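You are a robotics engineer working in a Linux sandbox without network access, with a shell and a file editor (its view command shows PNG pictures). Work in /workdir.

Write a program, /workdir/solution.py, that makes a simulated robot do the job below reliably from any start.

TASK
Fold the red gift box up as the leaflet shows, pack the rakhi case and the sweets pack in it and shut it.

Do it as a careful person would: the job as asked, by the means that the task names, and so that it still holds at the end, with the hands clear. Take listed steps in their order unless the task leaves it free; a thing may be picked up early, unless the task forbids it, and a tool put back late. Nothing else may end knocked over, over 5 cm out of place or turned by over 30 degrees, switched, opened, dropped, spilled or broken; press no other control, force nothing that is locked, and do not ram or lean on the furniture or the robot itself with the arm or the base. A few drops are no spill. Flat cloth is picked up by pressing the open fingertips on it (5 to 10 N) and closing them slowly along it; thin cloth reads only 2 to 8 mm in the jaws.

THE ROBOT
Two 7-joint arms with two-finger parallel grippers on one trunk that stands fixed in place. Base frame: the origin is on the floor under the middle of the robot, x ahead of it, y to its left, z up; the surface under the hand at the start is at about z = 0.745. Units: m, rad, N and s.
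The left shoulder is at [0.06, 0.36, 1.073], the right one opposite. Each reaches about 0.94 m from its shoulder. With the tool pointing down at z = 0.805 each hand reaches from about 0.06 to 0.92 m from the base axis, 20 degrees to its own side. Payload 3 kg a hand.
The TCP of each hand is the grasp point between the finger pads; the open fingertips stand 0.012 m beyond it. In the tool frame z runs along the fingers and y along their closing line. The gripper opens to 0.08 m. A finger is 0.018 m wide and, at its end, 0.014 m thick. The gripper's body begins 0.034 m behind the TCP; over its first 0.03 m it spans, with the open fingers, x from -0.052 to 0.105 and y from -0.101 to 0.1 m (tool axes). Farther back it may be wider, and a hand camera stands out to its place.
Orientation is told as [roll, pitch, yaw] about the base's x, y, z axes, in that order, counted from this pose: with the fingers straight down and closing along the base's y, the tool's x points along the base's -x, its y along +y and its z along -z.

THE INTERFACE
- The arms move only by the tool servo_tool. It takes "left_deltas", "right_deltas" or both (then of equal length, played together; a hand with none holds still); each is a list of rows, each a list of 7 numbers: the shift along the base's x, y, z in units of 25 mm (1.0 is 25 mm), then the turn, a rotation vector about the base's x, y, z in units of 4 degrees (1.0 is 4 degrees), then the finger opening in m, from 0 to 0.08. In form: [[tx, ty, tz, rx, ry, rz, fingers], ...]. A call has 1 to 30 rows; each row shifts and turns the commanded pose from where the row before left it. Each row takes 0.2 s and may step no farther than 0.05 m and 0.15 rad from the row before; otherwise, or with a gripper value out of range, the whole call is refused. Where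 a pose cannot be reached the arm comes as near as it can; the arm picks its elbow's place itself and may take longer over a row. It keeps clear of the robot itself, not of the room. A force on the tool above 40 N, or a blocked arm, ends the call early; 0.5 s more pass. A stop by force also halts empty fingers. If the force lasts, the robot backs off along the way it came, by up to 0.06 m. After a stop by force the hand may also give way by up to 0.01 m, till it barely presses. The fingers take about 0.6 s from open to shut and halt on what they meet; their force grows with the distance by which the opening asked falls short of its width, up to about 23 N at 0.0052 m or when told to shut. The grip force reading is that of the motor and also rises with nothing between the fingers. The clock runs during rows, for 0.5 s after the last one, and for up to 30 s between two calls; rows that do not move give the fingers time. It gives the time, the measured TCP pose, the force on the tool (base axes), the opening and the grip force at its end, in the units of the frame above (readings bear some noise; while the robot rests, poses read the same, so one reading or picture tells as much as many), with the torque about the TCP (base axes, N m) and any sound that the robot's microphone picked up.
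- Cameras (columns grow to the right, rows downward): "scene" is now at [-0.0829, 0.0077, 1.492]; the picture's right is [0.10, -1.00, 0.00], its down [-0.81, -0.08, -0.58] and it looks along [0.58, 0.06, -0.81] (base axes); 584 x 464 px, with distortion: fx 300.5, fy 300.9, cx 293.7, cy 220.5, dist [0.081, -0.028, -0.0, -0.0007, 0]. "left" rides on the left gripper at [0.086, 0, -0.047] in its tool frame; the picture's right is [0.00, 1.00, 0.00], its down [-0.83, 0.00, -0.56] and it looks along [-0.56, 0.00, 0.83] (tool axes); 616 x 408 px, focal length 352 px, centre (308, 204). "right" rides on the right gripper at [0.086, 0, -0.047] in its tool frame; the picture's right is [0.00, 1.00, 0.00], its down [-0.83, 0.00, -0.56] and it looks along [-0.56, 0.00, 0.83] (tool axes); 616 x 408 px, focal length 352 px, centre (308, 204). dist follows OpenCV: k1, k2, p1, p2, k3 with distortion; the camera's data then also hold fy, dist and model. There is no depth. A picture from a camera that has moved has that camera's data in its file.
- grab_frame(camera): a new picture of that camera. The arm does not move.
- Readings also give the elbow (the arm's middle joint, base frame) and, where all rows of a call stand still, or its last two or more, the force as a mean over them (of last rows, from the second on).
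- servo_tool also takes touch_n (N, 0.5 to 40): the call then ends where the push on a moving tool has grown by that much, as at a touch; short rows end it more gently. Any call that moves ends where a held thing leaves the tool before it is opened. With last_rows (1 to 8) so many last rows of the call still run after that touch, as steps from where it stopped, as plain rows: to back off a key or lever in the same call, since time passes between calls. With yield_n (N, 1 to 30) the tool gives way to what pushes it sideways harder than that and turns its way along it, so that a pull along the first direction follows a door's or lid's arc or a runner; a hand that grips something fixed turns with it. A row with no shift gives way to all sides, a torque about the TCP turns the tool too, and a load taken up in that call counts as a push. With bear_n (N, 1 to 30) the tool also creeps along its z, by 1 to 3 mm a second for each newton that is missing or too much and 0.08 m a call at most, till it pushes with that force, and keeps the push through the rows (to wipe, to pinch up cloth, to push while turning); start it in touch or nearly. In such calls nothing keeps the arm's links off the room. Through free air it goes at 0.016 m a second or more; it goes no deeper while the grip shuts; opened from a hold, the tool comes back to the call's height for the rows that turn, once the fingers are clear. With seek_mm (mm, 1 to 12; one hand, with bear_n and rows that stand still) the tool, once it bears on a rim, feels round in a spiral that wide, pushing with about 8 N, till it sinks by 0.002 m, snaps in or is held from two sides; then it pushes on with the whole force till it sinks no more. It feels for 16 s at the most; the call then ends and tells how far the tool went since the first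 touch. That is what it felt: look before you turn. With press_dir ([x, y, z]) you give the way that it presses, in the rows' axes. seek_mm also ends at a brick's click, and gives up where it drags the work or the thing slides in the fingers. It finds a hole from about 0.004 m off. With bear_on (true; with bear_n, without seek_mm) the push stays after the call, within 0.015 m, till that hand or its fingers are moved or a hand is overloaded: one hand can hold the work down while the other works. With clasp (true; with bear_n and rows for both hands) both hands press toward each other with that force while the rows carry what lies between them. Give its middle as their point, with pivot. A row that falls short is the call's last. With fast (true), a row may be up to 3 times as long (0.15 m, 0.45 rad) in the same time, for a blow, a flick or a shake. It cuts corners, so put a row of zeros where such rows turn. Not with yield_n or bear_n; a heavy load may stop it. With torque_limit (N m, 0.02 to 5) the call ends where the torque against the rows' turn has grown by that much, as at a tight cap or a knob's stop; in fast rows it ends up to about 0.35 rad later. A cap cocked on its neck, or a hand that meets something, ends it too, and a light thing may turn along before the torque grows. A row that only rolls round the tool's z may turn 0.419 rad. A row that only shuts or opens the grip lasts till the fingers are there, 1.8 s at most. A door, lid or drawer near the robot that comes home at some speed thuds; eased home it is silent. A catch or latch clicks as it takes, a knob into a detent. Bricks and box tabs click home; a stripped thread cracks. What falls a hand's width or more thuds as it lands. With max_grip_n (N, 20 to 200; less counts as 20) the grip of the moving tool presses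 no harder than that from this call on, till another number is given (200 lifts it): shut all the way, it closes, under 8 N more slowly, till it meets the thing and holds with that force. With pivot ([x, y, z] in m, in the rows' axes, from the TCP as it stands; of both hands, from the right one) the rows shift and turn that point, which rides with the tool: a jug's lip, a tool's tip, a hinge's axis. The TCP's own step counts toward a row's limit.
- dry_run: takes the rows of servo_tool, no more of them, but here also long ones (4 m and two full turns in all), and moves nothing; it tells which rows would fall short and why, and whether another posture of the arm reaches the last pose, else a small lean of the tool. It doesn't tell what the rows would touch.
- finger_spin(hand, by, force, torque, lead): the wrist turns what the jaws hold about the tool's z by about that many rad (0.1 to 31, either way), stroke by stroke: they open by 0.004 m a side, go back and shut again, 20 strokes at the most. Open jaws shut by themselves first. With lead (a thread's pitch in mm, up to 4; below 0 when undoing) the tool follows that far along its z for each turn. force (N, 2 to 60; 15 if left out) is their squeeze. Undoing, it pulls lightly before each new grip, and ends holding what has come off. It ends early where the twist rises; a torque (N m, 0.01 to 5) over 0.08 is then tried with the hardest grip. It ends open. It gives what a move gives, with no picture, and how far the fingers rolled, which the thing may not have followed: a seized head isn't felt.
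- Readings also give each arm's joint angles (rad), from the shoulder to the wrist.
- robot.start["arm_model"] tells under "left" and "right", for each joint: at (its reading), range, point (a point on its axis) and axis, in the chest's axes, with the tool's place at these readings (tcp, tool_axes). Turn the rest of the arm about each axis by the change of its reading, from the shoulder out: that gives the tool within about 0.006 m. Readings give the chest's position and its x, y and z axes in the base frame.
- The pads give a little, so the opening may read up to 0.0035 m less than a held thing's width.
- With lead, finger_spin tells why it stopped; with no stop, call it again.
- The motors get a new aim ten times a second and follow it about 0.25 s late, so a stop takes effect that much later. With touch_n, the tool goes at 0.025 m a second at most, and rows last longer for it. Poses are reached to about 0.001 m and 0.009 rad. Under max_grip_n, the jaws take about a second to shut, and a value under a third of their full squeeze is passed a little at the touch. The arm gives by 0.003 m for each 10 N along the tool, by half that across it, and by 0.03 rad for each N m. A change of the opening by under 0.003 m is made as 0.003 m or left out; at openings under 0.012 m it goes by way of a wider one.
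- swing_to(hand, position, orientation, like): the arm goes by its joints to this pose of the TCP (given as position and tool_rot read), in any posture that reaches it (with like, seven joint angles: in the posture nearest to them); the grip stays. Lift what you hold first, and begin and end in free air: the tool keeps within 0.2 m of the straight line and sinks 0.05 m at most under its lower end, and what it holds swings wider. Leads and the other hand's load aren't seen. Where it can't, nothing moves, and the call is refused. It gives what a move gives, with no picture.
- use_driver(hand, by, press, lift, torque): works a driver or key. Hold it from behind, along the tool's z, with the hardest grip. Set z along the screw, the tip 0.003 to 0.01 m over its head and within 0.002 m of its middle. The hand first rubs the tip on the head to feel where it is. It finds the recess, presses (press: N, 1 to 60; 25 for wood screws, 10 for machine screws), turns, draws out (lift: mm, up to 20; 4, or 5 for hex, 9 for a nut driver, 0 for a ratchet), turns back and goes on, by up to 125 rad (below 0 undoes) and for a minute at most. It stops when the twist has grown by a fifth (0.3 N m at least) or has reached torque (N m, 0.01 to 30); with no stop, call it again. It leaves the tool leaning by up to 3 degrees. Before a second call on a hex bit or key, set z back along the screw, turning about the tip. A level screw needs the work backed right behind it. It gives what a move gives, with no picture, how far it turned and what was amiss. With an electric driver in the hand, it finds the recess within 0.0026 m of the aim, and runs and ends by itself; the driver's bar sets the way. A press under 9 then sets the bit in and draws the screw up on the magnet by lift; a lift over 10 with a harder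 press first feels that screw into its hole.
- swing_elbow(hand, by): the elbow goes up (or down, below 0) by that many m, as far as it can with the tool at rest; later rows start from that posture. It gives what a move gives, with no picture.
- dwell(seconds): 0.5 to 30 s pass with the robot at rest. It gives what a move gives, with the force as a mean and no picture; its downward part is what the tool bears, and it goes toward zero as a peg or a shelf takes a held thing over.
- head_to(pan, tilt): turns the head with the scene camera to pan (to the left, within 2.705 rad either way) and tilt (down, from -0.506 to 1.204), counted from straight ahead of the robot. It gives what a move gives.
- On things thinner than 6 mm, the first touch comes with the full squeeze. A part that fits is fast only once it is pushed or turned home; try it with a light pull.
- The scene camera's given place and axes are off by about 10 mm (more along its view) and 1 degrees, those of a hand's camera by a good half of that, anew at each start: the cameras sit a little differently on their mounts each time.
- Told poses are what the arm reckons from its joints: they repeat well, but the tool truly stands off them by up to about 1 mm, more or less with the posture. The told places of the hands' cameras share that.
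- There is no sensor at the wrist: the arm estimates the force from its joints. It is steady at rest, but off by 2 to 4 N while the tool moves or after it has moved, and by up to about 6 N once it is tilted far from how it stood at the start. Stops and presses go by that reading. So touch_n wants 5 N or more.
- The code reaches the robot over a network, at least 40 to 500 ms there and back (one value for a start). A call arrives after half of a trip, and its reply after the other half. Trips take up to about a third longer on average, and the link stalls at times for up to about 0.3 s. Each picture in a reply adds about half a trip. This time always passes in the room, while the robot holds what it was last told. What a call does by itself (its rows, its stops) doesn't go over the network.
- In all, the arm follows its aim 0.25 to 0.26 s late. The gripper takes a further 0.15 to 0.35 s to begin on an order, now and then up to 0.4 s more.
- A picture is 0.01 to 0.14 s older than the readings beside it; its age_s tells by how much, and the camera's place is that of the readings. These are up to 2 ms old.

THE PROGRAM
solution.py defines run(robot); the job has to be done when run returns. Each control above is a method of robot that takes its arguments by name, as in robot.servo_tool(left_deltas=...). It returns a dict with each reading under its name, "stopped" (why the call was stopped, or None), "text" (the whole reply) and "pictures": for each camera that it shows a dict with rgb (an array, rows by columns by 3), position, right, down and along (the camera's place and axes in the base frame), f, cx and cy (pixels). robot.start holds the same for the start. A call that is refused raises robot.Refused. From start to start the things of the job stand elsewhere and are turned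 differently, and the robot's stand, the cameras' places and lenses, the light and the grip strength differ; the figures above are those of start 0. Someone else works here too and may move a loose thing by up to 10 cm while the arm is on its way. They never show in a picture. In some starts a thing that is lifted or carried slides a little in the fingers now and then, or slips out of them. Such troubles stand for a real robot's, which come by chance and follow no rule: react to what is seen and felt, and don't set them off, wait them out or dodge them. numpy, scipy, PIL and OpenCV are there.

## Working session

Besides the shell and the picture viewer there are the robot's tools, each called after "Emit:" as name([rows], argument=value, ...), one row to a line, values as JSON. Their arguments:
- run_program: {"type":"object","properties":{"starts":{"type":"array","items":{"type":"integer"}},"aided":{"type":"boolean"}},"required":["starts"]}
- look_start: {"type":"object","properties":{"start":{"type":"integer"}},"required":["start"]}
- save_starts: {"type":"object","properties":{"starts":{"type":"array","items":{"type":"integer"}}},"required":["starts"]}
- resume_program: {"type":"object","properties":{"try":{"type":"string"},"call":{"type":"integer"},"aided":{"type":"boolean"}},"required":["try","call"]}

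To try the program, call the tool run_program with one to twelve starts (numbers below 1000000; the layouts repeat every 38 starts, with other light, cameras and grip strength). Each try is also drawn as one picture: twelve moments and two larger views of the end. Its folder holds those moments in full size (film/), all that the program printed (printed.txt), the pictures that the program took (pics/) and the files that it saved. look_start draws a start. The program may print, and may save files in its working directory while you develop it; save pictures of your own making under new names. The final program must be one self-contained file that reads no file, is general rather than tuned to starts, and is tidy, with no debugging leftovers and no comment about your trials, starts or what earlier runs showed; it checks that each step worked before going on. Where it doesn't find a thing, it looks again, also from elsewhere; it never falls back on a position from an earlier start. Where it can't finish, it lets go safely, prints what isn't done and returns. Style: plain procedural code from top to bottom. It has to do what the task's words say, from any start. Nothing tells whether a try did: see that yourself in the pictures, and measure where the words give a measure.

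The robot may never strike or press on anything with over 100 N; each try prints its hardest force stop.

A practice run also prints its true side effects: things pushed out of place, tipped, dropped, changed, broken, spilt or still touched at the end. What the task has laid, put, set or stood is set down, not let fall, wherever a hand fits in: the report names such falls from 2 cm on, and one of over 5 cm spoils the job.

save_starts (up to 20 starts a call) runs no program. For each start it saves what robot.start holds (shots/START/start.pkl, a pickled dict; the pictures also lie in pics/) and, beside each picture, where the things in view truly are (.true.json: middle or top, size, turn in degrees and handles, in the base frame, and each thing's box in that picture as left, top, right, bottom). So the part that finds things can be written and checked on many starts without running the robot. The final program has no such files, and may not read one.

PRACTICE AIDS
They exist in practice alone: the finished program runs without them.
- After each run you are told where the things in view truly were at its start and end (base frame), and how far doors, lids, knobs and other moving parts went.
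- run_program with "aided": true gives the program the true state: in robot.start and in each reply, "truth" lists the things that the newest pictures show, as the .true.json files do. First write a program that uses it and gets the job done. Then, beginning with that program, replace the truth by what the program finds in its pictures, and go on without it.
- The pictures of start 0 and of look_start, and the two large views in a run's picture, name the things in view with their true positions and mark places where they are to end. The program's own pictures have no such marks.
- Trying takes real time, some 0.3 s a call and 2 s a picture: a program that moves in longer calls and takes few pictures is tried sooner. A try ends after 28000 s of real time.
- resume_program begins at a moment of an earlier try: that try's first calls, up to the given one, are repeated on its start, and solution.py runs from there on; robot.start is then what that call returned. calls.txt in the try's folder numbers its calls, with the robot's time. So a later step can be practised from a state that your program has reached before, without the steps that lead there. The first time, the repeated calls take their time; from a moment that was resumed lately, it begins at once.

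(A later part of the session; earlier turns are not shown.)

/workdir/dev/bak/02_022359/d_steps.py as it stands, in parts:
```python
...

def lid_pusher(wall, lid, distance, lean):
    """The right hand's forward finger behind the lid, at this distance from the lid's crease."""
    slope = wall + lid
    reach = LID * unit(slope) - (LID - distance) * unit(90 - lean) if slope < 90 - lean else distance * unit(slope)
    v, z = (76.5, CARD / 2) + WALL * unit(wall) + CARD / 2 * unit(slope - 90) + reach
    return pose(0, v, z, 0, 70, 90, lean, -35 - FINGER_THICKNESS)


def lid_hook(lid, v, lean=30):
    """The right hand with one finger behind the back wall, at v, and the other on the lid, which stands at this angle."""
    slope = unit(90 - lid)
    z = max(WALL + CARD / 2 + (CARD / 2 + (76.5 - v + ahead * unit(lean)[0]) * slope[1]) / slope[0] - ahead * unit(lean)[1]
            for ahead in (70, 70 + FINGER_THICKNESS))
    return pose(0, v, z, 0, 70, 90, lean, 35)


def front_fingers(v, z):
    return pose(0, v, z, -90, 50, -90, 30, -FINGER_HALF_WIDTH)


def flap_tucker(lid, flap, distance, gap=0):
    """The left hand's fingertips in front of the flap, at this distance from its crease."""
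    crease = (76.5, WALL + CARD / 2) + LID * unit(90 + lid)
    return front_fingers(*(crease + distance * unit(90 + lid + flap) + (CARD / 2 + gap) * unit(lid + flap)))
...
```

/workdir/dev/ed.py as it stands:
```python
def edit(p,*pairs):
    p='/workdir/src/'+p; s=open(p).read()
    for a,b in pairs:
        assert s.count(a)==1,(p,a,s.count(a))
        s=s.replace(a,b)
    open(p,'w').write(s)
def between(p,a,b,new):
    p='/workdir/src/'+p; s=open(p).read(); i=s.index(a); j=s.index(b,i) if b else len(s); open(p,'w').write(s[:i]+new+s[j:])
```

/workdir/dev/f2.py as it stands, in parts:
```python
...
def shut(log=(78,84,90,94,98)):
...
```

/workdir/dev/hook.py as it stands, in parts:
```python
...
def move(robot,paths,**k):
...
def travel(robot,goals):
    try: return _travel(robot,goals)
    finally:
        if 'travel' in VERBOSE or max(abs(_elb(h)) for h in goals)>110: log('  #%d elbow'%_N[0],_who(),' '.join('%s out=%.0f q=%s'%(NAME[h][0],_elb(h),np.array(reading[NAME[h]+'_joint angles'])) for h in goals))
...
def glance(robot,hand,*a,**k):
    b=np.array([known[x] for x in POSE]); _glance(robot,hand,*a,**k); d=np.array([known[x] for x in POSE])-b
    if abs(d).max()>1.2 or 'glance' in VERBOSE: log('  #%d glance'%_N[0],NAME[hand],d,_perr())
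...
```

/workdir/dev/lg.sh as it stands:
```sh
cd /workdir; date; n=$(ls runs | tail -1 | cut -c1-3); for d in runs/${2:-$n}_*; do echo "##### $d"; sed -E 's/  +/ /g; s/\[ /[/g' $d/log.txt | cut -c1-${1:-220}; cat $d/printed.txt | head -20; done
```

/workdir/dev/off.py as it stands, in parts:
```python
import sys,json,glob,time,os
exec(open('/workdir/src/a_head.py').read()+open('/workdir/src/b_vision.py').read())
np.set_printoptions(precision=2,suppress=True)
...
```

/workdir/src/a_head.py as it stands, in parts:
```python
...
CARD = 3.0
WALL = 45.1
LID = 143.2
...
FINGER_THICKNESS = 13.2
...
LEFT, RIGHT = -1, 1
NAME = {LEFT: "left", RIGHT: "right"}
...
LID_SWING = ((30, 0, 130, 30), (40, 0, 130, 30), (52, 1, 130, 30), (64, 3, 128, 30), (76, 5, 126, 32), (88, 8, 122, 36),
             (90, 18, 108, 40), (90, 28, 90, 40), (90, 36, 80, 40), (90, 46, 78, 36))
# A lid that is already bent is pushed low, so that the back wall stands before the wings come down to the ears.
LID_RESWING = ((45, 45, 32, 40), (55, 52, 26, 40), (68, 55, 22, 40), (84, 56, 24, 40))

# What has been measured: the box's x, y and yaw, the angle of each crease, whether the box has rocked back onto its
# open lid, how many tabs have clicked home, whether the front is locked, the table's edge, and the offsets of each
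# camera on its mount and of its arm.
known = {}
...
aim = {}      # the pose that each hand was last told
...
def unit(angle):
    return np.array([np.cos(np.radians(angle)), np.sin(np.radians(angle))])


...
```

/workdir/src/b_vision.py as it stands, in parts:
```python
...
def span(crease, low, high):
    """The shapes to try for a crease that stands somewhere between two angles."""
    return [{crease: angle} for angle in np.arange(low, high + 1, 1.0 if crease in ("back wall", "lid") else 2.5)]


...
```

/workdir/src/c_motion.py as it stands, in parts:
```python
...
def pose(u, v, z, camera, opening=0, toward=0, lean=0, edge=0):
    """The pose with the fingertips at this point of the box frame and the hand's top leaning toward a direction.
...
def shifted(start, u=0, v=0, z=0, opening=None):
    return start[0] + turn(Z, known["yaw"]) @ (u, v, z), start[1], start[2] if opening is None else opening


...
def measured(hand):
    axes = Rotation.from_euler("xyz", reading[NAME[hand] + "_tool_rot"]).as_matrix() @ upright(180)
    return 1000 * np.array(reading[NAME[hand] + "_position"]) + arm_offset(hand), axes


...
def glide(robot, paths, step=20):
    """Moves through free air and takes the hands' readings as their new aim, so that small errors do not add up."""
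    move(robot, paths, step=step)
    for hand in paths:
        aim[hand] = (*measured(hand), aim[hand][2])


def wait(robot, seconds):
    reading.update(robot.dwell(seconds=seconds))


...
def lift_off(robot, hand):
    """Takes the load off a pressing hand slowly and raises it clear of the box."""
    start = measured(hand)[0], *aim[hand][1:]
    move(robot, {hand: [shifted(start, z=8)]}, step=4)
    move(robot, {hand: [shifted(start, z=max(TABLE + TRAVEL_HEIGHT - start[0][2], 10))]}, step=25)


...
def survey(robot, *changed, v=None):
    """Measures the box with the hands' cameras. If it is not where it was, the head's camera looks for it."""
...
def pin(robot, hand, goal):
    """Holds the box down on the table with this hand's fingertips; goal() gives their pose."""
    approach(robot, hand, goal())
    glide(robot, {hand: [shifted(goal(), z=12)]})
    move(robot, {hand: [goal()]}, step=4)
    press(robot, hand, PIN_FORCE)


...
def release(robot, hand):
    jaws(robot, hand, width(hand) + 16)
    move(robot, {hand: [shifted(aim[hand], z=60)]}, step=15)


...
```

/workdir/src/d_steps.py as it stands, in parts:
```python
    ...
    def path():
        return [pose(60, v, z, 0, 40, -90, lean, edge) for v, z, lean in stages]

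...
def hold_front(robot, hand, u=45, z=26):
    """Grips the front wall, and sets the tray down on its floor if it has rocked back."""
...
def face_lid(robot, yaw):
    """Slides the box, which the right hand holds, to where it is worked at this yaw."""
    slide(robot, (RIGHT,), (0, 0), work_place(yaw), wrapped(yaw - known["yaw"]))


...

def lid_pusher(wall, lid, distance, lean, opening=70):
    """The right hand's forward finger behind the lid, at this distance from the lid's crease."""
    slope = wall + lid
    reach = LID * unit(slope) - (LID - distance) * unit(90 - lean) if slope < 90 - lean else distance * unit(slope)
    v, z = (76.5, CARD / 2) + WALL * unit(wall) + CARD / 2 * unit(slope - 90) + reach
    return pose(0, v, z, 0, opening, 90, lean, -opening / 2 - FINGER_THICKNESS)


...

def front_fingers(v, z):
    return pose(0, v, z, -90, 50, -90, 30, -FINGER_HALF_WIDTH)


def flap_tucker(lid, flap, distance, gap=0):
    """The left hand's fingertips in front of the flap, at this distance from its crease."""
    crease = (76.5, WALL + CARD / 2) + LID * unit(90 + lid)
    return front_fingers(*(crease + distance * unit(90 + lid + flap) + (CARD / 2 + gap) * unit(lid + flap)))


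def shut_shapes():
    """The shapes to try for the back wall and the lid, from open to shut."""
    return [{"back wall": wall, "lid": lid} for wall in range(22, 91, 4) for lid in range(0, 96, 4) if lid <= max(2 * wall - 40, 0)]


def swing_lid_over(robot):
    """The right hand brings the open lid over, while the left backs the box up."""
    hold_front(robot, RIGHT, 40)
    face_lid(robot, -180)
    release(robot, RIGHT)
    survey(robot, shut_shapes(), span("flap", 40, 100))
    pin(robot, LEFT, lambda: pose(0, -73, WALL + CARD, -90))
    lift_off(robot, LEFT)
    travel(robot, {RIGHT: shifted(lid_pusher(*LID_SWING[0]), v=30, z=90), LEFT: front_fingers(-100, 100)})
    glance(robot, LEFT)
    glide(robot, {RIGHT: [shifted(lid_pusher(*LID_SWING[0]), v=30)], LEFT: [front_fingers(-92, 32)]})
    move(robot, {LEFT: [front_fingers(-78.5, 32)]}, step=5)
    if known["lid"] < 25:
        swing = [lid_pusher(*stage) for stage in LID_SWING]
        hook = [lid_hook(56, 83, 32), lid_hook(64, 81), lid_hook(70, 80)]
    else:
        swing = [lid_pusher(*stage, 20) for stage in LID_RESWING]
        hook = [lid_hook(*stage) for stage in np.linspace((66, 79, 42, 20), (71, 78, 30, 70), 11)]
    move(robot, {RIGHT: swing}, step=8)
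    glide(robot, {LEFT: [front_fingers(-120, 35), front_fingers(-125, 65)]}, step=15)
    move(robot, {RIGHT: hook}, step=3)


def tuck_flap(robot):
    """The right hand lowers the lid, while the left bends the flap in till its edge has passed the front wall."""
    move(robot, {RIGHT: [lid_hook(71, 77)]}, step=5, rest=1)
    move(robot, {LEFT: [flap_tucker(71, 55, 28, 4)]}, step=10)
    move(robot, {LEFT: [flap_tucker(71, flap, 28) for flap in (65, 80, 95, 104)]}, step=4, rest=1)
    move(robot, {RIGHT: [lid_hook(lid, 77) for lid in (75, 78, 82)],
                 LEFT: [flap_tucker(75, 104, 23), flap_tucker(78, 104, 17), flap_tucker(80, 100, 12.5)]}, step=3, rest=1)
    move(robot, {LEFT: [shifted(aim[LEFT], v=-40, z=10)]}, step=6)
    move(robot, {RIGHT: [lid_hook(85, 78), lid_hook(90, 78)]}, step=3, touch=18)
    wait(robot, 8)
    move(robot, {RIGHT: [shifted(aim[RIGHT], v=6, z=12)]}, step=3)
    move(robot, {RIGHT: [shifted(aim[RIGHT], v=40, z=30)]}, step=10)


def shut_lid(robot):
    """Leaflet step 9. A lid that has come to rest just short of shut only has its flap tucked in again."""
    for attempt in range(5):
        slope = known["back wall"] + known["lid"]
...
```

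```bash
cd /workdir && cat > /tmp/e.py <<'E'
import sys; sys.path.insert(0,'dev')
from ed import *
between('a_head.py','# A lid that is already bent','\n# What has','')
between('d_steps.py','def lid_pusher(','def front_fingers','''def lid_pusher(wall, lid, distance, lean):
    """The right hand's forward finger behind the lid, at this distance from the lid's crease."""
    slope = wall + lid
    reach = LID * unit(slope) - (LID - distance) * unit(90 - lean) if slope < 90 - lean else distance * unit(slope)
    v, z = (76.5, CARD / 2) + WALL * unit(wall) + CARD / 2 * unit(slope - 90) + reach
    return pose(0, v, z, 0, 70, 90, lean, -35 - FINGER_THICKNESS)


def lid_hook(lid, v=77.3, lean=30):
    """The right hand with one finger behind the back wall, at v, and the other on the lid, which stands at this angle."""
    slope = unit(90 - lid)
    z = max(WALL + CARD / 2 + (CARD / 2 + (76.5 - v + ahead * unit(lean)[0]) * slope[1]) / slope[0] - ahead * unit(lean)[1]
            for ahead in (70, 70 + FINGER_THICKNESS))
    return pose(0, v, z, 0, 70, 90, lean, 35)


def lid_clamp(lid, opening=70, wall=90, sink=4):
    """The right hand with the end of one finger pressing on the lid's crease and the other on the lid."""
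    v, z = (76.5, CARD / 2) + WALL * unit(wall) + CARD / 2 * unit(lid)
    return pose(0, v, z - sink, 0, opening, 90, 91 - lid, (opening + FINGER_THICKNESS) / 2)


''')
between('d_steps.py','def swing_lid_over(',None,'''def swing_lid_over(robot):
    """The right hand brings the open lid over, while the left backs the box up. Returns the way it holds the lid.

    A lid that is bent already is pushed at its crease, or its wings would come down on the ears."""
    hold_front(robot, RIGHT, 40)
    face_lid(robot, -180)
    release(robot, RIGHT)
    survey(robot, shut_shapes(), span("flap", 40, 100))
    pin(robot, LEFT, lambda: pose(0, -73, WALL + CARD, -90))
    lift_off(robot, LEFT)
    travel(robot, {RIGHT: shifted(lid_pusher(*LID_SWING[0]), v=30, z=90), LEFT: front_fingers(-100, 100)})
    glance(robot, LEFT)
    glide(robot, {RIGHT: [shifted(lid_pusher(*LID_SWING[0]), v=30)], LEFT: [front_fingers(-92, 32)]})
    move(robot, {LEFT: [front_fingers(-78.5, 32)]}, step=5)
    away = [front_fingers(-120, 35), front_fingers(-125, 65)]
    if known["lid"] < 25:
        move(robot, {RIGHT: [lid_pusher(*stage) for stage in LID_SWING]}, step=8)
        glide(robot, {LEFT: away}, step=15)
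        move(robot, {RIGHT: [lid_hook(56, 83, 32), lid_hook(64, 81), lid_hook(70, 80)]}, step=5)
        return lid_hook
    move(robot, {RIGHT: [lid_clamp(51, 0, wall, 0) for wall in range(40, 91, 10)] + [lid_clamp(54, 0)]}, step=8, rest=2)
    move(robot, {RIGHT: [lid_clamp(61, 0), lid_clamp(68, 0)], LEFT: away}, step=10)
    move(robot, {RIGHT: [lid_clamp(70, opening) for opening in range(14, 71, 7)]}, step=3)
    return lid_clamp


def reach_over_lid(robot):
    """Brings both hands to a lid that rests just short of shut. Returns the way the right hand is to hold it."""
    travel(robot, {RIGHT: shifted(lid_hook(64, 90), z=50), LEFT: front_fingers(-125, 100)})
    glance(robot, LEFT)
    glide(robot, {RIGHT: [lid_hook(64, 88)], LEFT: [front_fingers(-125, 65)]})
    move(robot, {RIGHT: [lid_hook(70, 80)]}, step=5)
    return lid_hook


def tuck_flap(robot, hold):
    """The right hand lowers the lid, while the left bends the flap in till its edge is well down behind the front wall."""
    move(robot, {RIGHT: [hold(71)]}, step=5, rest=1)
    move(robot, {LEFT: [flap_tucker(71, 55, 28, 4)]}, step=10)
    move(robot, {LEFT: [flap_tucker(71, flap, 28) for flap in (65, 80, 95, 104)]}, step=4, rest=1)
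    move(robot, {RIGHT: [hold(75), hold(78), hold(82)],
                 LEFT: [flap_tucker(75, 104, 23), flap_tucker(78, 104, 17), flap_tucker(80, 100, 12.5)]}, step=3, rest=1)
    move(robot, {LEFT: [shifted(aim[LEFT], v=-40, z=10)]}, step=6)
    move(robot, {RIGHT: [hold(85), hold(90)]}, step=3, touch=18)
    wait(robot, 8)
    move(robot, {RIGHT: [shifted(aim[RIGHT], v=6, z=12)]}, step=3)
    move(robot, {RIGHT: [shifted(aim[RIGHT], v=40, z=30)]}, step=10)
    known["flap"] = 90


def shut_lid(robot):
    """Leaflet step 9."""
    for attempt in range(5):
        slope = known["back wall"] + known["lid"]
        if slope > 175 and known["back wall"] > 80:
            return
        tuck_flap(robot, swing_lid_over(robot) if slope < 150 else reach_over_lid(robot))
        survey(robot, shut_shapes(), v=0)
    raise RuntimeError("the lid does not stay shut")


''')
E
python3 /tmp/e.py; sed -n 74,86p src/a_head.py; cat > dev/x1.py <<'E'
def _exp(robot):
    for h in NAME: aim[h]=(*measured(h),80)
    shut_lid(robot)
E
python3 dev/mk.py 11 11 089_start19 -n -1 -x x1.py -f 0 -v shut_lid,tuck_flap,swing_lid_over,_exp
```

```text
FRONT_REROLL = ((-128, 62, 30), (-124, 30, 30), (-106, 31, 30), (-92, 37, 30), (-79, 39, 30), (-79, 37, 15), (-80, 32, 0),
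                (-86, 26, 0), (-88, 16, 0))
# Bringing the lid over: the angles of the back wall and the lid, the finger's distance from their crease, and its lean.
LID_SWING = ((30, 0, 130, 30), (40, 0, 130, 30), (52, 1, 130, 30), (64, 3, 128, 30), (76, 5, 126, 32), (88, 8, 122, 36),
             (90, 18, 108, 40), (90, 28, 90, 40), (90, 36, 80, 40), (90, 46, 78, 36))

# What has been measured: the box's x, y and yaw, the angle of each crease, whether the box has rocked back onto its
# open lid, how many tabs have clicked home, whether the front is locked, the table's edge, and the offsets of each
# camera on its mount and of its arm.
known = {}
white = {}    # each camera's colour of the pale table
aim = {}      # the pose that each hand was last told
reading = {}  # the robot's last readings
resume 089_start19 call 598
```

Emit:
resume_program(try="089_start19", call=598, aided=true)

```text
start 19: the program ran to its end; ended at 1347 s after 43 calls; force stops 0; side effects: none; picture: runs/092_start19/film.png
truly, at the start (base frame, m): red gift box middle [0.471, 0.08, 0.746], turned -109.0 degrees; rakhi case middle [0.478, 0.291, 0.754], turned -163.0 degrees; red gift box inside top [0.473, 0.079, 0.748], turned -109.0 degrees; sweets pack middle [0.44, -0.184, 0.754], turned 123.0 degrees; red gift box right back ear middle [0.531, -0.05, 0.746], turned to 0.0 degrees (shut 90.0, open 0.0); red gift box right lid wing middle [0.627, -0.072, 0.746], turned to 0.0 degrees (shut 90.0, open 0.0); red gift box left front ear middle [0.408, 0.211, 0.746], turned to -0.0 degrees (shut 90.0, open 0.0); red gift box right side middle [0.438, -0.019, 0.746], turned to 0.0 degrees (shut 90.0, open 0.0); red gift box left side middle [0.504, 0.178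, 0.746], turned to 0.0 degrees (shut 90.0, open 0.0); red gift box back wall middle [0.565, 0.048, 0.746], turned to -0.0 degrees (shut 90.0, open 0.0); red gift box lid middle [0.654, 0.018, 0.746], turned to 0.0 degrees (shut 90.0, open 0.0); red gift box wall top middle [0.352, 0.12, 0.746], turned to -0.0 degrees (shut 90.0, open 0.0); red gift box front wall middle [0.377, 0.111, 0.746], turned to -0.0 degrees (shut 90.0, open 0.0); red gift box inner wall middle [0.328, 0.128, 0.746], turned to 0.0 degrees (shut 90.0, open 0.0); red gift box lid flap middle [0.739, -0.01, 0.746], turned to 0.0 degrees (shut 90.0, open 0.0); red gift box right front ear middle [0.341, 0.014, 0.746], turned to -0.0 degrees (shut 90.0, open 0.0)
truly, at the end (base frame, m): red gift box wall top middle [0.438, 0.136, 0.792], turned to 88.5 degrees (shut 90.0, open 0.0); red gift box lid flap middle [0.438, 0.127, 0.775], turned to 87.1 degrees (shut 90.0, open 0.0); red gift box front wall middle [0.438, 0.139, 0.769], turned to 89.3 degrees (shut 90.0, open 0.0); red gift box back wall middle [0.44, -0.016, 0.769], turned to 87.1 degrees (shut 90.0, open 0.0); red gift box inner wall middle [0.438, 0.132, 0.77], turned to 90.6 degrees (shut 90.0, open 0.0); red gift box lid middle [0.439, 0.055, 0.792], turned to 92.3 degrees (shut 90.0, open 0.0); red gift box right lid wing middle [0.363, 0.057, 0.775], turned to 94.0 degrees (shut 90.0, open 0.0); red gift box left lid wing middle [0.515, 0.059, 0.775], turned to 92.8 degrees (shut 90.0, open 0.0); red gift box left side middle [0.521, 0.063, 0.769], turned to 89.1 degrees (shut 90.0, open 0.0); red gift box right side middle [0.358, 0.061, 0.769], turned to 90.1 degrees (shut 90.0, open 0.0); orange t-shirt middle [0.671,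 0.454, 0.777], its own corners (two of the hem, then the upper outer ends) [[0.592, 0.45, 0.746], [0.664, 0.458, 0.746], [0.72, 0.356, 0.746], [0.616, 0.531, 0.746]], the middle of its top edge [0.755, 0.432, 0.75], 20% lying open
truly, parts that move: red gift box right back ear turns from 90 (shut) to 0 (open) degrees: 0 at the start, 0 to 89.5 on the way, 89.4 at the end; red gift box right lid wing turns from 90 (shut) to 0 (open) degrees: 0 at the start, 0 to 94.3 on the way, 94 at the end; red gift box left front ear turns from 90 (shut) to 0 (open) degrees: -0 at the start, -0 to -0 on the way, -0 at the end; red gift box right side turns from 90 (shut) to 0 (open) degrees: 0 at the start, 0 to 90.1 on the way, 90.1 at the end; red gift box left side turns from 90 (shut) to 0 (open) degrees: 0 at the start, 0 to 89.2 on the way, 89.1 at the end; red gift box back wall turns from 90 (shut) to 0 (open) degrees: -0 at the start, -0 to 89.2 on the way, 87.1 at the end; red gift box lid turns from 90 (shut) to 0 (open) degrees: 0 at the start, 0 to 92.3 on the way, 92.3 at the end; red gift box wall top turns from 90 (shut) to 0 (open) degrees: -0 at the start, -0 to 88.5 on the way, 88.5 at the end
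```

```bash
cd /workdir && bash dev/lg.sh 190 | head -50
```

```text
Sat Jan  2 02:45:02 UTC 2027
##### runs/092_start19
== step 11 _exp t=1254 call=598 LS=89 RS=90 LBE=87 RBE=87 FW=89 WT=88 IW=91 BW=52 LID=52 LW=93 RW=94 FL=52
#611 t=1276 survey ok=0.89 box(439,61,-180) err(0.5,-0.0,0.2) BW=57/51 LID=43/51 FL=40/52 1.7s
 #623 swing_lid_over r[-0.1 305.2 58.4] F[2. 0.7 0.4] w69.9 l[-0.1 -100. 27.7] F[0.3 2.1 -1.1] w50.2 RFE=90
 #624 swing_lid_over l[-0.9 -86.2 27.8] F[-2. 0.4 -2.2] w50.2 
 #626 swing_lid_over r[0.6 71.3 52.7] F[6. 2.3 10. ] w0.0 LBE=89 RBE=89 BW=87 LID=59
 #627 swing_lid_over r[0.6 70.5 51. ] F[4. 0.7 6.9] w0.0 l[-0.2 -132.4 60.1] F[-1.1 1.9 -1.9] w50.2 LID=70
 #628 swing_lid_over r[0.2 37.7 62.4] F[3. 2.4 7.7] w69.5 BW=89
 #629 tuck_flap r[0.2 37.6 62. ] F[1.9 1.4 7.2] w69.9 
 #630 tuck_flap l[-0.5 -91.8 76.7] F[0.1 -0.3 -3.1] w50.2 
 #631 tuck_flap l[-0.4 -71.3 60.7] F[0.1 -3.1 -0.8] w50.2 BW=87 LID=78 FL=95
 #632 tuck_flap r[-0. 35.7 54.2] F[2.8 3.9 6.6] w70.3 l[-0.1 -73.4 54.1] F[-0.6 1. -1.4] w50.2 LID=83 FL=93
 #633 tuck_flap l[-0.4 -114. 63.8] F[-0.1 1. -1. ] w50.2 
 #634 tuck_flap r[0.5 34.2 48. ] F[3. 0.8 8. ] w69.9 LID=91 FL=88
 #636 tuck_flap r[0.9 40.2 57.8] F[-0.2 -0.7 0.5] w69.9 
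 #637 tuck_flap r[0.7 80.6 87.6] F[1.5 -0. 0.3] w69.9 
#641 t=1346 survey ok=0.88 box(439,62,-179) err(-0.0,0.4,-0.5) BW=88/87 LID=87/92 1.5s
== step 12 <lambda> t=1346 call=641 
END t=1346 box(439,62,-179) err(-0.0,0.4,-0.5) LS=89 RS=90 RFE=90 LBE=89 RBE=89 FW=89 WT=88 IW=91 BW=87 LID=92 LW=93 RW=94 FL=87 edge 249.0
```

```bash
cd /workdir && python3 dev/mk.py && wc -l solution.py src/*.py
```

```text
  1580 solution.py
   100 src/a_head.py
   348 src/b_vision.py
   288 src/c_motion.py
   661 src/d_steps.py
    65 src/e_run.py
  3042 total
```

Emit:
run_program(starts=[19,21,25,26,27,29,30,32,33,34,35,37], aided=true)

```text
start 19: the program ran to its end; ended at 1281 s after 612 calls; force stops 0; side effects: none; picture: runs/093_start19/film.png
truly, at the start (base frame, m): red gift box middle [0.471, 0.08, 0.746], turned -109.0 degrees; rakhi case middle [0.478, 0.291, 0.754], turned -163.0 degrees; red gift box inside top [0.473, 0.079, 0.748], turned -109.0 degrees; sweets pack middle [0.44, -0.184, 0.754], turned 123.0 degrees; red gift box right back ear middle [0.531, -0.05, 0.746], turned to 0.0 degrees (shut 90.0, open 0.0); red gift box right lid wing middle [0.627, -0.072, 0.746], turned to 0.0 degrees (shut 90.0, open 0.0); red gift box left front ear middle [0.408, 0.211, 0.746], turned to -0.0 degrees (shut 90.0, open 0.0); red gift box right side middle [0.438, -0.019, 0.746], turned to 0.0 degrees (shut 90.0, open 0.0); red gift box left side middle [0.504, 0.178, 0.746], turned to 0.0 degrees (shut 90.0, open 0.0); red gift box back wall middle [0.565, 0.048, 0.746], turned to -0.0 degrees (shut 90.0, open 0.0); red gift box lid middle [0.654, 0.018, 0.746], turned to 0.0 degrees (shut 90.0, open 0.0); red gift box wall top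 middle [0.352, 0.12, 0.746], turned to -0.0 degrees (shut 90.0, open 0.0); red gift box front wall middle [0.377, 0.111, 0.746], turned to -0.0 degrees (shut 90.0, open 0.0); red gift box inner wall middle [0.328, 0.128, 0.746], turned to 0.0 degrees (shut 90.0, open 0.0); red gift box lid flap middle [0.739, -0.01, 0.746], turned to 0.0 degrees (shut 90.0, open 0.0); red gift box right front ear middle [0.341, 0.014, 0.746], turned to -0.0 degrees (shut 90.0, open 0.0)
truly, at the end (base frame, m): red gift box wall top middle [0.437, 0.137, 0.792], turned to 86.7 degrees (shut 90.0, open 0.0); red gift box lid flap middle [0.437, 0.129, 0.777], turned to 87.7 degrees (shut 90.0, open 0.0); red gift box front wall middle [0.437, 0.141, 0.769], turned to 89.3 degrees (shut 90.0, open 0.0); red gift box inner wall middle [0.437, 0.133, 0.77], turned to 92.4 degrees (shut 90.0, open 0.0); red gift box back wall middle [0.438, -0.014, 0.769], turned to 87.1 degrees (shut 90.0, open 0.0); red gift box lid middle [0.438, 0.056, 0.793], turned to 91.6 degrees (shut 90.0, open 0.0); red gift box right lid wing middle [0.362, 0.059, 0.776], turned to 95.5 degrees (shut 90.0, open 0.0); red gift box left lid wing middle [0.514, 0.06, 0.776], turned to 92.2 degrees (shut 90.0, open 0.0); red gift box left side middle [0.52, 0.064, 0.769], turned to 89.1 degrees (shut 90.0, open 0.0); red gift box right side middle [0.356, 0.063, 0.769], turned to 90.4 degrees (shut 90.0, open 0.0); orange t-shirt middle [0.671, 0.454, 0.777], its own corners (two of the hem, then the upper outer ends) [[0.592, 0.45, 0.746], [0.664, 0.458, 0.746], [0.72, 0.356, 0.746], [0.616, 0.531, 0.746]], the middle of its top edge [0.755, 0.432, 0.75], 20% lying open
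truly, parts that move: red gift box right back ear turns from 90 (shut) to 0 (open) degrees: 0 at the start, -44.4 to 155.9 on the way, 89.4 at the end; red gift box right lid wing turns from 90 (shut) to 0 (open) degrees: 0 at the start, 0 to 162.4 on the way, 95.5 at the end; red gift box left front ear turns from 90 (shut) to 0 (open) degrees: -0 at the start, -27.9 to 149.3 on the way, 89.6 at the end; red gift box right side turns from 90 (shut) to 0 (open) degrees: 0 at the start, 0 to 150.5 on the way, 90.4 at the end; red gift box left side turns from 90 (shut) to 0 (open) degrees: 0 at the start, 0 to 146.5 on the way, 89.1 at the end; red gift box back wall turns from 90 (shut) to 0 (open) degrees: -0 at the start, -1.3 to 90.6 on the way, 87.1 at the end; red gift box lid turns from 90 (shut) to 0 (open) degrees: 0 at the start, -1 to 91.6 on the way, 91.6 at the end; red gift box wall top turns from 90 (shut) to 0 (open) degrees: -0 at the start, -0 to 98.4 on the way, 86.7 at the end
The box is folded, packed and shut.

start 21: the program ran to its end; ended at 1130 s after 598 calls; force stops 0; side effects: none; picture: runs/093_start21/film.png
truly, at the start (base frame, m): red gift box middle [0.541, 0.108, 0.746], turned -69.0 degrees; rakhi case middle [0.544, 0.37, 0.754], turned -27.0 degrees; red gift box inside top [0.542, 0.109, 0.748], turned -69.0 degrees; sweets pack middle [0.581, -0.137, 0.754], turned 15.0 degrees; red gift box left back ear middle [0.595, 0.241, 0.746], turned to 0.0 degrees (shut 90.0, open 0.0); red gift box left lid wing middle [0.689, 0.267, 0.746], turned to 0.0 degrees (shut 90.0, open 0.0); red gift box left side middle [0.503, 0.205, 0.746], turned to 0.0 degrees (shut 90.0, open 0.0); red gift box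 right front ear middle [0.484, -0.025, 0.746], turned to -0.0 degrees (shut 90.0, open 0.0); red gift box back wall middle [0.633, 0.144, 0.746], turned to -0.0 degrees (shut 90.0, open 0.0); red gift box right side middle [0.579, 0.011, 0.746], turned to 0.0 degrees (shut 90.0, open 0.0); red gift box lid middle [0.721, 0.178, 0.746], turned to 0.0 degrees (shut 90.0, open 0.0); red gift box wall top middle [0.424, 0.063, 0.746], turned to -0.0 degrees (shut 90.0, open 0.0); red gift box front wall middle [0.448, 0.072, 0.746], turned to -0.0 degrees (shut 90.0, open 0.0); red gift box inner wall middle [0.4, 0.054, 0.746], turned to 0.0 degrees (shut 90.0, open 0.0); orange t-shirt middle [0.771, 0.505, 0.777], its own corners (two of the hem, then the upper outer ends) [[0.692, 0.5, 0.746], [0.764, 0.508, 0.746], [0.82, 0.406, 0.746], [0.716, 0.582, 0.746]], the middle of its top edge [0.855, 0.482, 0.75], 20% lying open; red gift box left front ear middle [0.408, 0.168, 0.746], turned to -0.0 degrees (shut 90.0, open 0.0)
truly, at the end (base frame, m): red gift box wall top middle [0.472, 0.136, 0.792], turned to 89.0 degrees (shut 90.0, open 0.0); red gift box front wall middle [0.472, 0.14, 0.769], turned to 89.3 degrees (shut 90.0, open 0.0); red gift box lid flap middle [0.472, 0.128, 0.773], turned to 86.4 degrees (shut 90.0, open 0.0); red gift box back wall middle [0.471, -0.015, 0.769], turned to 87.2 degrees (shut 90.0, open 0.0); red gift box inner wall middle [0.472, 0.133, 0.769], turned to 90.1 degrees (shut 90.0, open 0.0); red gift box lid middle [0.472, 0.056, 0.791], turned to 93.1 degrees (shut 90.0, open 0.0); red gift box left lid wing middle [0.547, 0.058, 0.774], turned to 93.7 degrees (shut 90.0, open 0.0); red gift box right lid wing middle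 [0.397, 0.059, 0.774], turned to 96.7 degrees (shut 90.0, open 0.0); red gift box left side middle [0.553, 0.063, 0.769], turned to 90.1 degrees (shut 90.0, open 0.0); red gift box right side middle [0.39, 0.063, 0.769], turned to 89.9 degrees (shut 90.0, open 0.0)
truly, parts that move: red gift box left back ear turns from 90 (shut) to 0 (open) degrees: 0 at the start, -42 to 155 on the way, 89.4 at the end; red gift box left lid wing turns from 90 (shut) to 0 (open) degrees: 0 at the start, 0 to 159.3 on the way, 93.7 at the end; red gift box left side turns from 90 (shut) to 0 (open) degrees: 0 at the start, 0 to 149.9 on the way, 90.1 at the end; red gift box right front ear turns from 90 (shut) to 0 (open) degrees: -0 at the start, -49.1 to 151.9 on the way, 89.6 at the end; red gift box back wall turns from 90 (shut) to 0 (open) degrees: -0 at the start, -1.3 to 90.6 on the way, 87.2 at the end; red gift box right side turns from 90 (shut) to 0 (open) degrees: 0 at the start, 0 to 151.8 on the way, 89.9 at the end; red gift box lid turns from 90 (shut) to 0 (open) degrees: 0 at the start, -1.4 to 93.1 on the way, 93.1 at the end; red gift box wall top turns from 90 (shut) to 0 (open) degrees: -0 at the start, -0.1 to 98.3 on the way, 89 at the end
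The box is folded, packed and shut.

start 25: the program ran to its end; ended at 1172 s after 627 calls; force stops 0; side effects: none; picture: runs/093_start25/film.png
truly, at the start (base frame, m): red gift box middle [0.574, 0.018, 0.746], turned -110.0 degrees; rakhi case middle [0.567, 0.299, 0.754], turned 146.0 degrees; red gift box inside top [0.575, 0.018, 0.748], turned -110.0 degrees; sweets pack middle [0.543, -0.223, 0.754], turned 48.0 degrees; red gift box left front ear middle [0.513, 0.15, 0.746], turned to -0.0 degrees (shut 90.0, open 0.0); red gift box left side middle [0.609, 0.116, 0.746], turned to 0.0 degrees (shut 90.0, open 0.0); red gift box front wall middle [0.48, 0.051, 0.746], turned to -0.0 degrees (shut 90.0, open 0.0); red gift box left back ear middle [0.702, 0.083, 0.746], turned to 0.0 degrees (shut 90.0, open 0.0); red gift box wall top middle [0.456, 0.06, 0.746], turned to -0.0 degrees (shut 90.0, open 0.0); red gift box inner wall middle [0.432, 0.069, 0.746], turned to 0.0 degrees (shut 90.0, open 0.0); red gift box right side middle [0.539, -0.08, 0.746], turned to 0.0 degrees (shut 90.0, open 0.0); red gift box right front ear middle [0.443, -0.046, 0.746], turned to -0.0 degrees (shut 90.0, open 0.0); red gift box right back ear middle [0.632, -0.113, 0.746], turned to 0.0 degrees (shut 90.0, open 0.0); red gift box back wall middle [0.667, -0.015, 0.746], turned to -0.0 degrees (shut 90.0, open 0.0); red gift box left lid wing middle [0.79, 0.041, 0.746], turned to 0.0 degrees (shut 90.0, open 0.0); red gift box right lid wing middle [0.727, -0.136, 0.746], turned to 0.0 degrees (shut 90.0, open 0.0)
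truly, at the end (base frame, m): red gift box wall top middle [0.472, 0.134, 0.792], turned to 87.4 degrees (shut 90.0, open 0.0); red gift box lid flap middle [0.472, 0.126, 0.775], turned to 87.1 degrees (shut 90.0, open 0.0); red gift box back wall middle [0.473, -0.017, 0.769], turned to 87.1 degrees (shut 90.0, open 0.0); red gift box front wall middle [0.472, 0.137, 0.769], turned to 89.3 degrees (shut 90.0, open 0.0); red gift box inner wall middle [0.472, 0.13, 0.77], turned to 91.7 degrees (shut 90.0, open 0.0); red gift box lid middle [0.472, 0.053, 0.792], turned to 92.3 degrees (shut 90.0, open 0.0); red gift box right lid wing middle [0.397, 0.056, 0.775], turned to 94.1 degrees (shut 90.0, open 0.0); red gift box left lid wing middle [0.548, 0.057, 0.775], turned to 93.0 degrees (shut 90.0, open 0.0); red gift box right side middle [0.391, 0.06, 0.769], turned to 89.2 degrees (shut 90.0, open 0.0); red gift box left side middle [0.554, 0.061, 0.769], turned to 89.1 degrees (shut 90.0, open 0.0)
truly, parts that move: red gift box left front ear turns from 90 (shut) to 0 (open) degrees: -0 at the start, -28.5 to 147.5 on the way, 89.6 at the end; red gift box left side turns from 90 (shut) to 0 (open) degrees: 0 at the start, 0 to 146.8 on the way, 89.1 at the end; red gift box front wall turns from 90 (shut) to 0 (open) degrees: -0 at the start, -0 to 90.6 on the way, 89.3 at the end; red gift box left back ear turns from 90 (shut) to 0 (open) degrees: 0 at the start, -28.5 to 155.3 on the way, 89.3 at the end; red gift box wall top turns from 90 (shut) to 0 (open) degrees: -0 at the start, -0.1 to 98.5 on the way, 87.4 at the end; red gift box inner wall turns from 90 (shut) to 0 (open) degrees: 0 at the start, -0.3 to 108.4 on the way, 91.7 at the end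; red gift box right side turns from 90 (shut) to 0 (open) degrees: 0 at the start, 0 to 149 on the way, 89.2 at the end; red gift box right front ear turns from 90 (shut) to 0 (open) degrees: -0 at the start, -38.1 to 152.7 on the way, 89.6 at the end
The box is folded, packed and shut.

start 26: the program ran to its end; ended at 1119 s after 611 calls; force stops 0; side effects: none; picture: runs/093_start26/film.png
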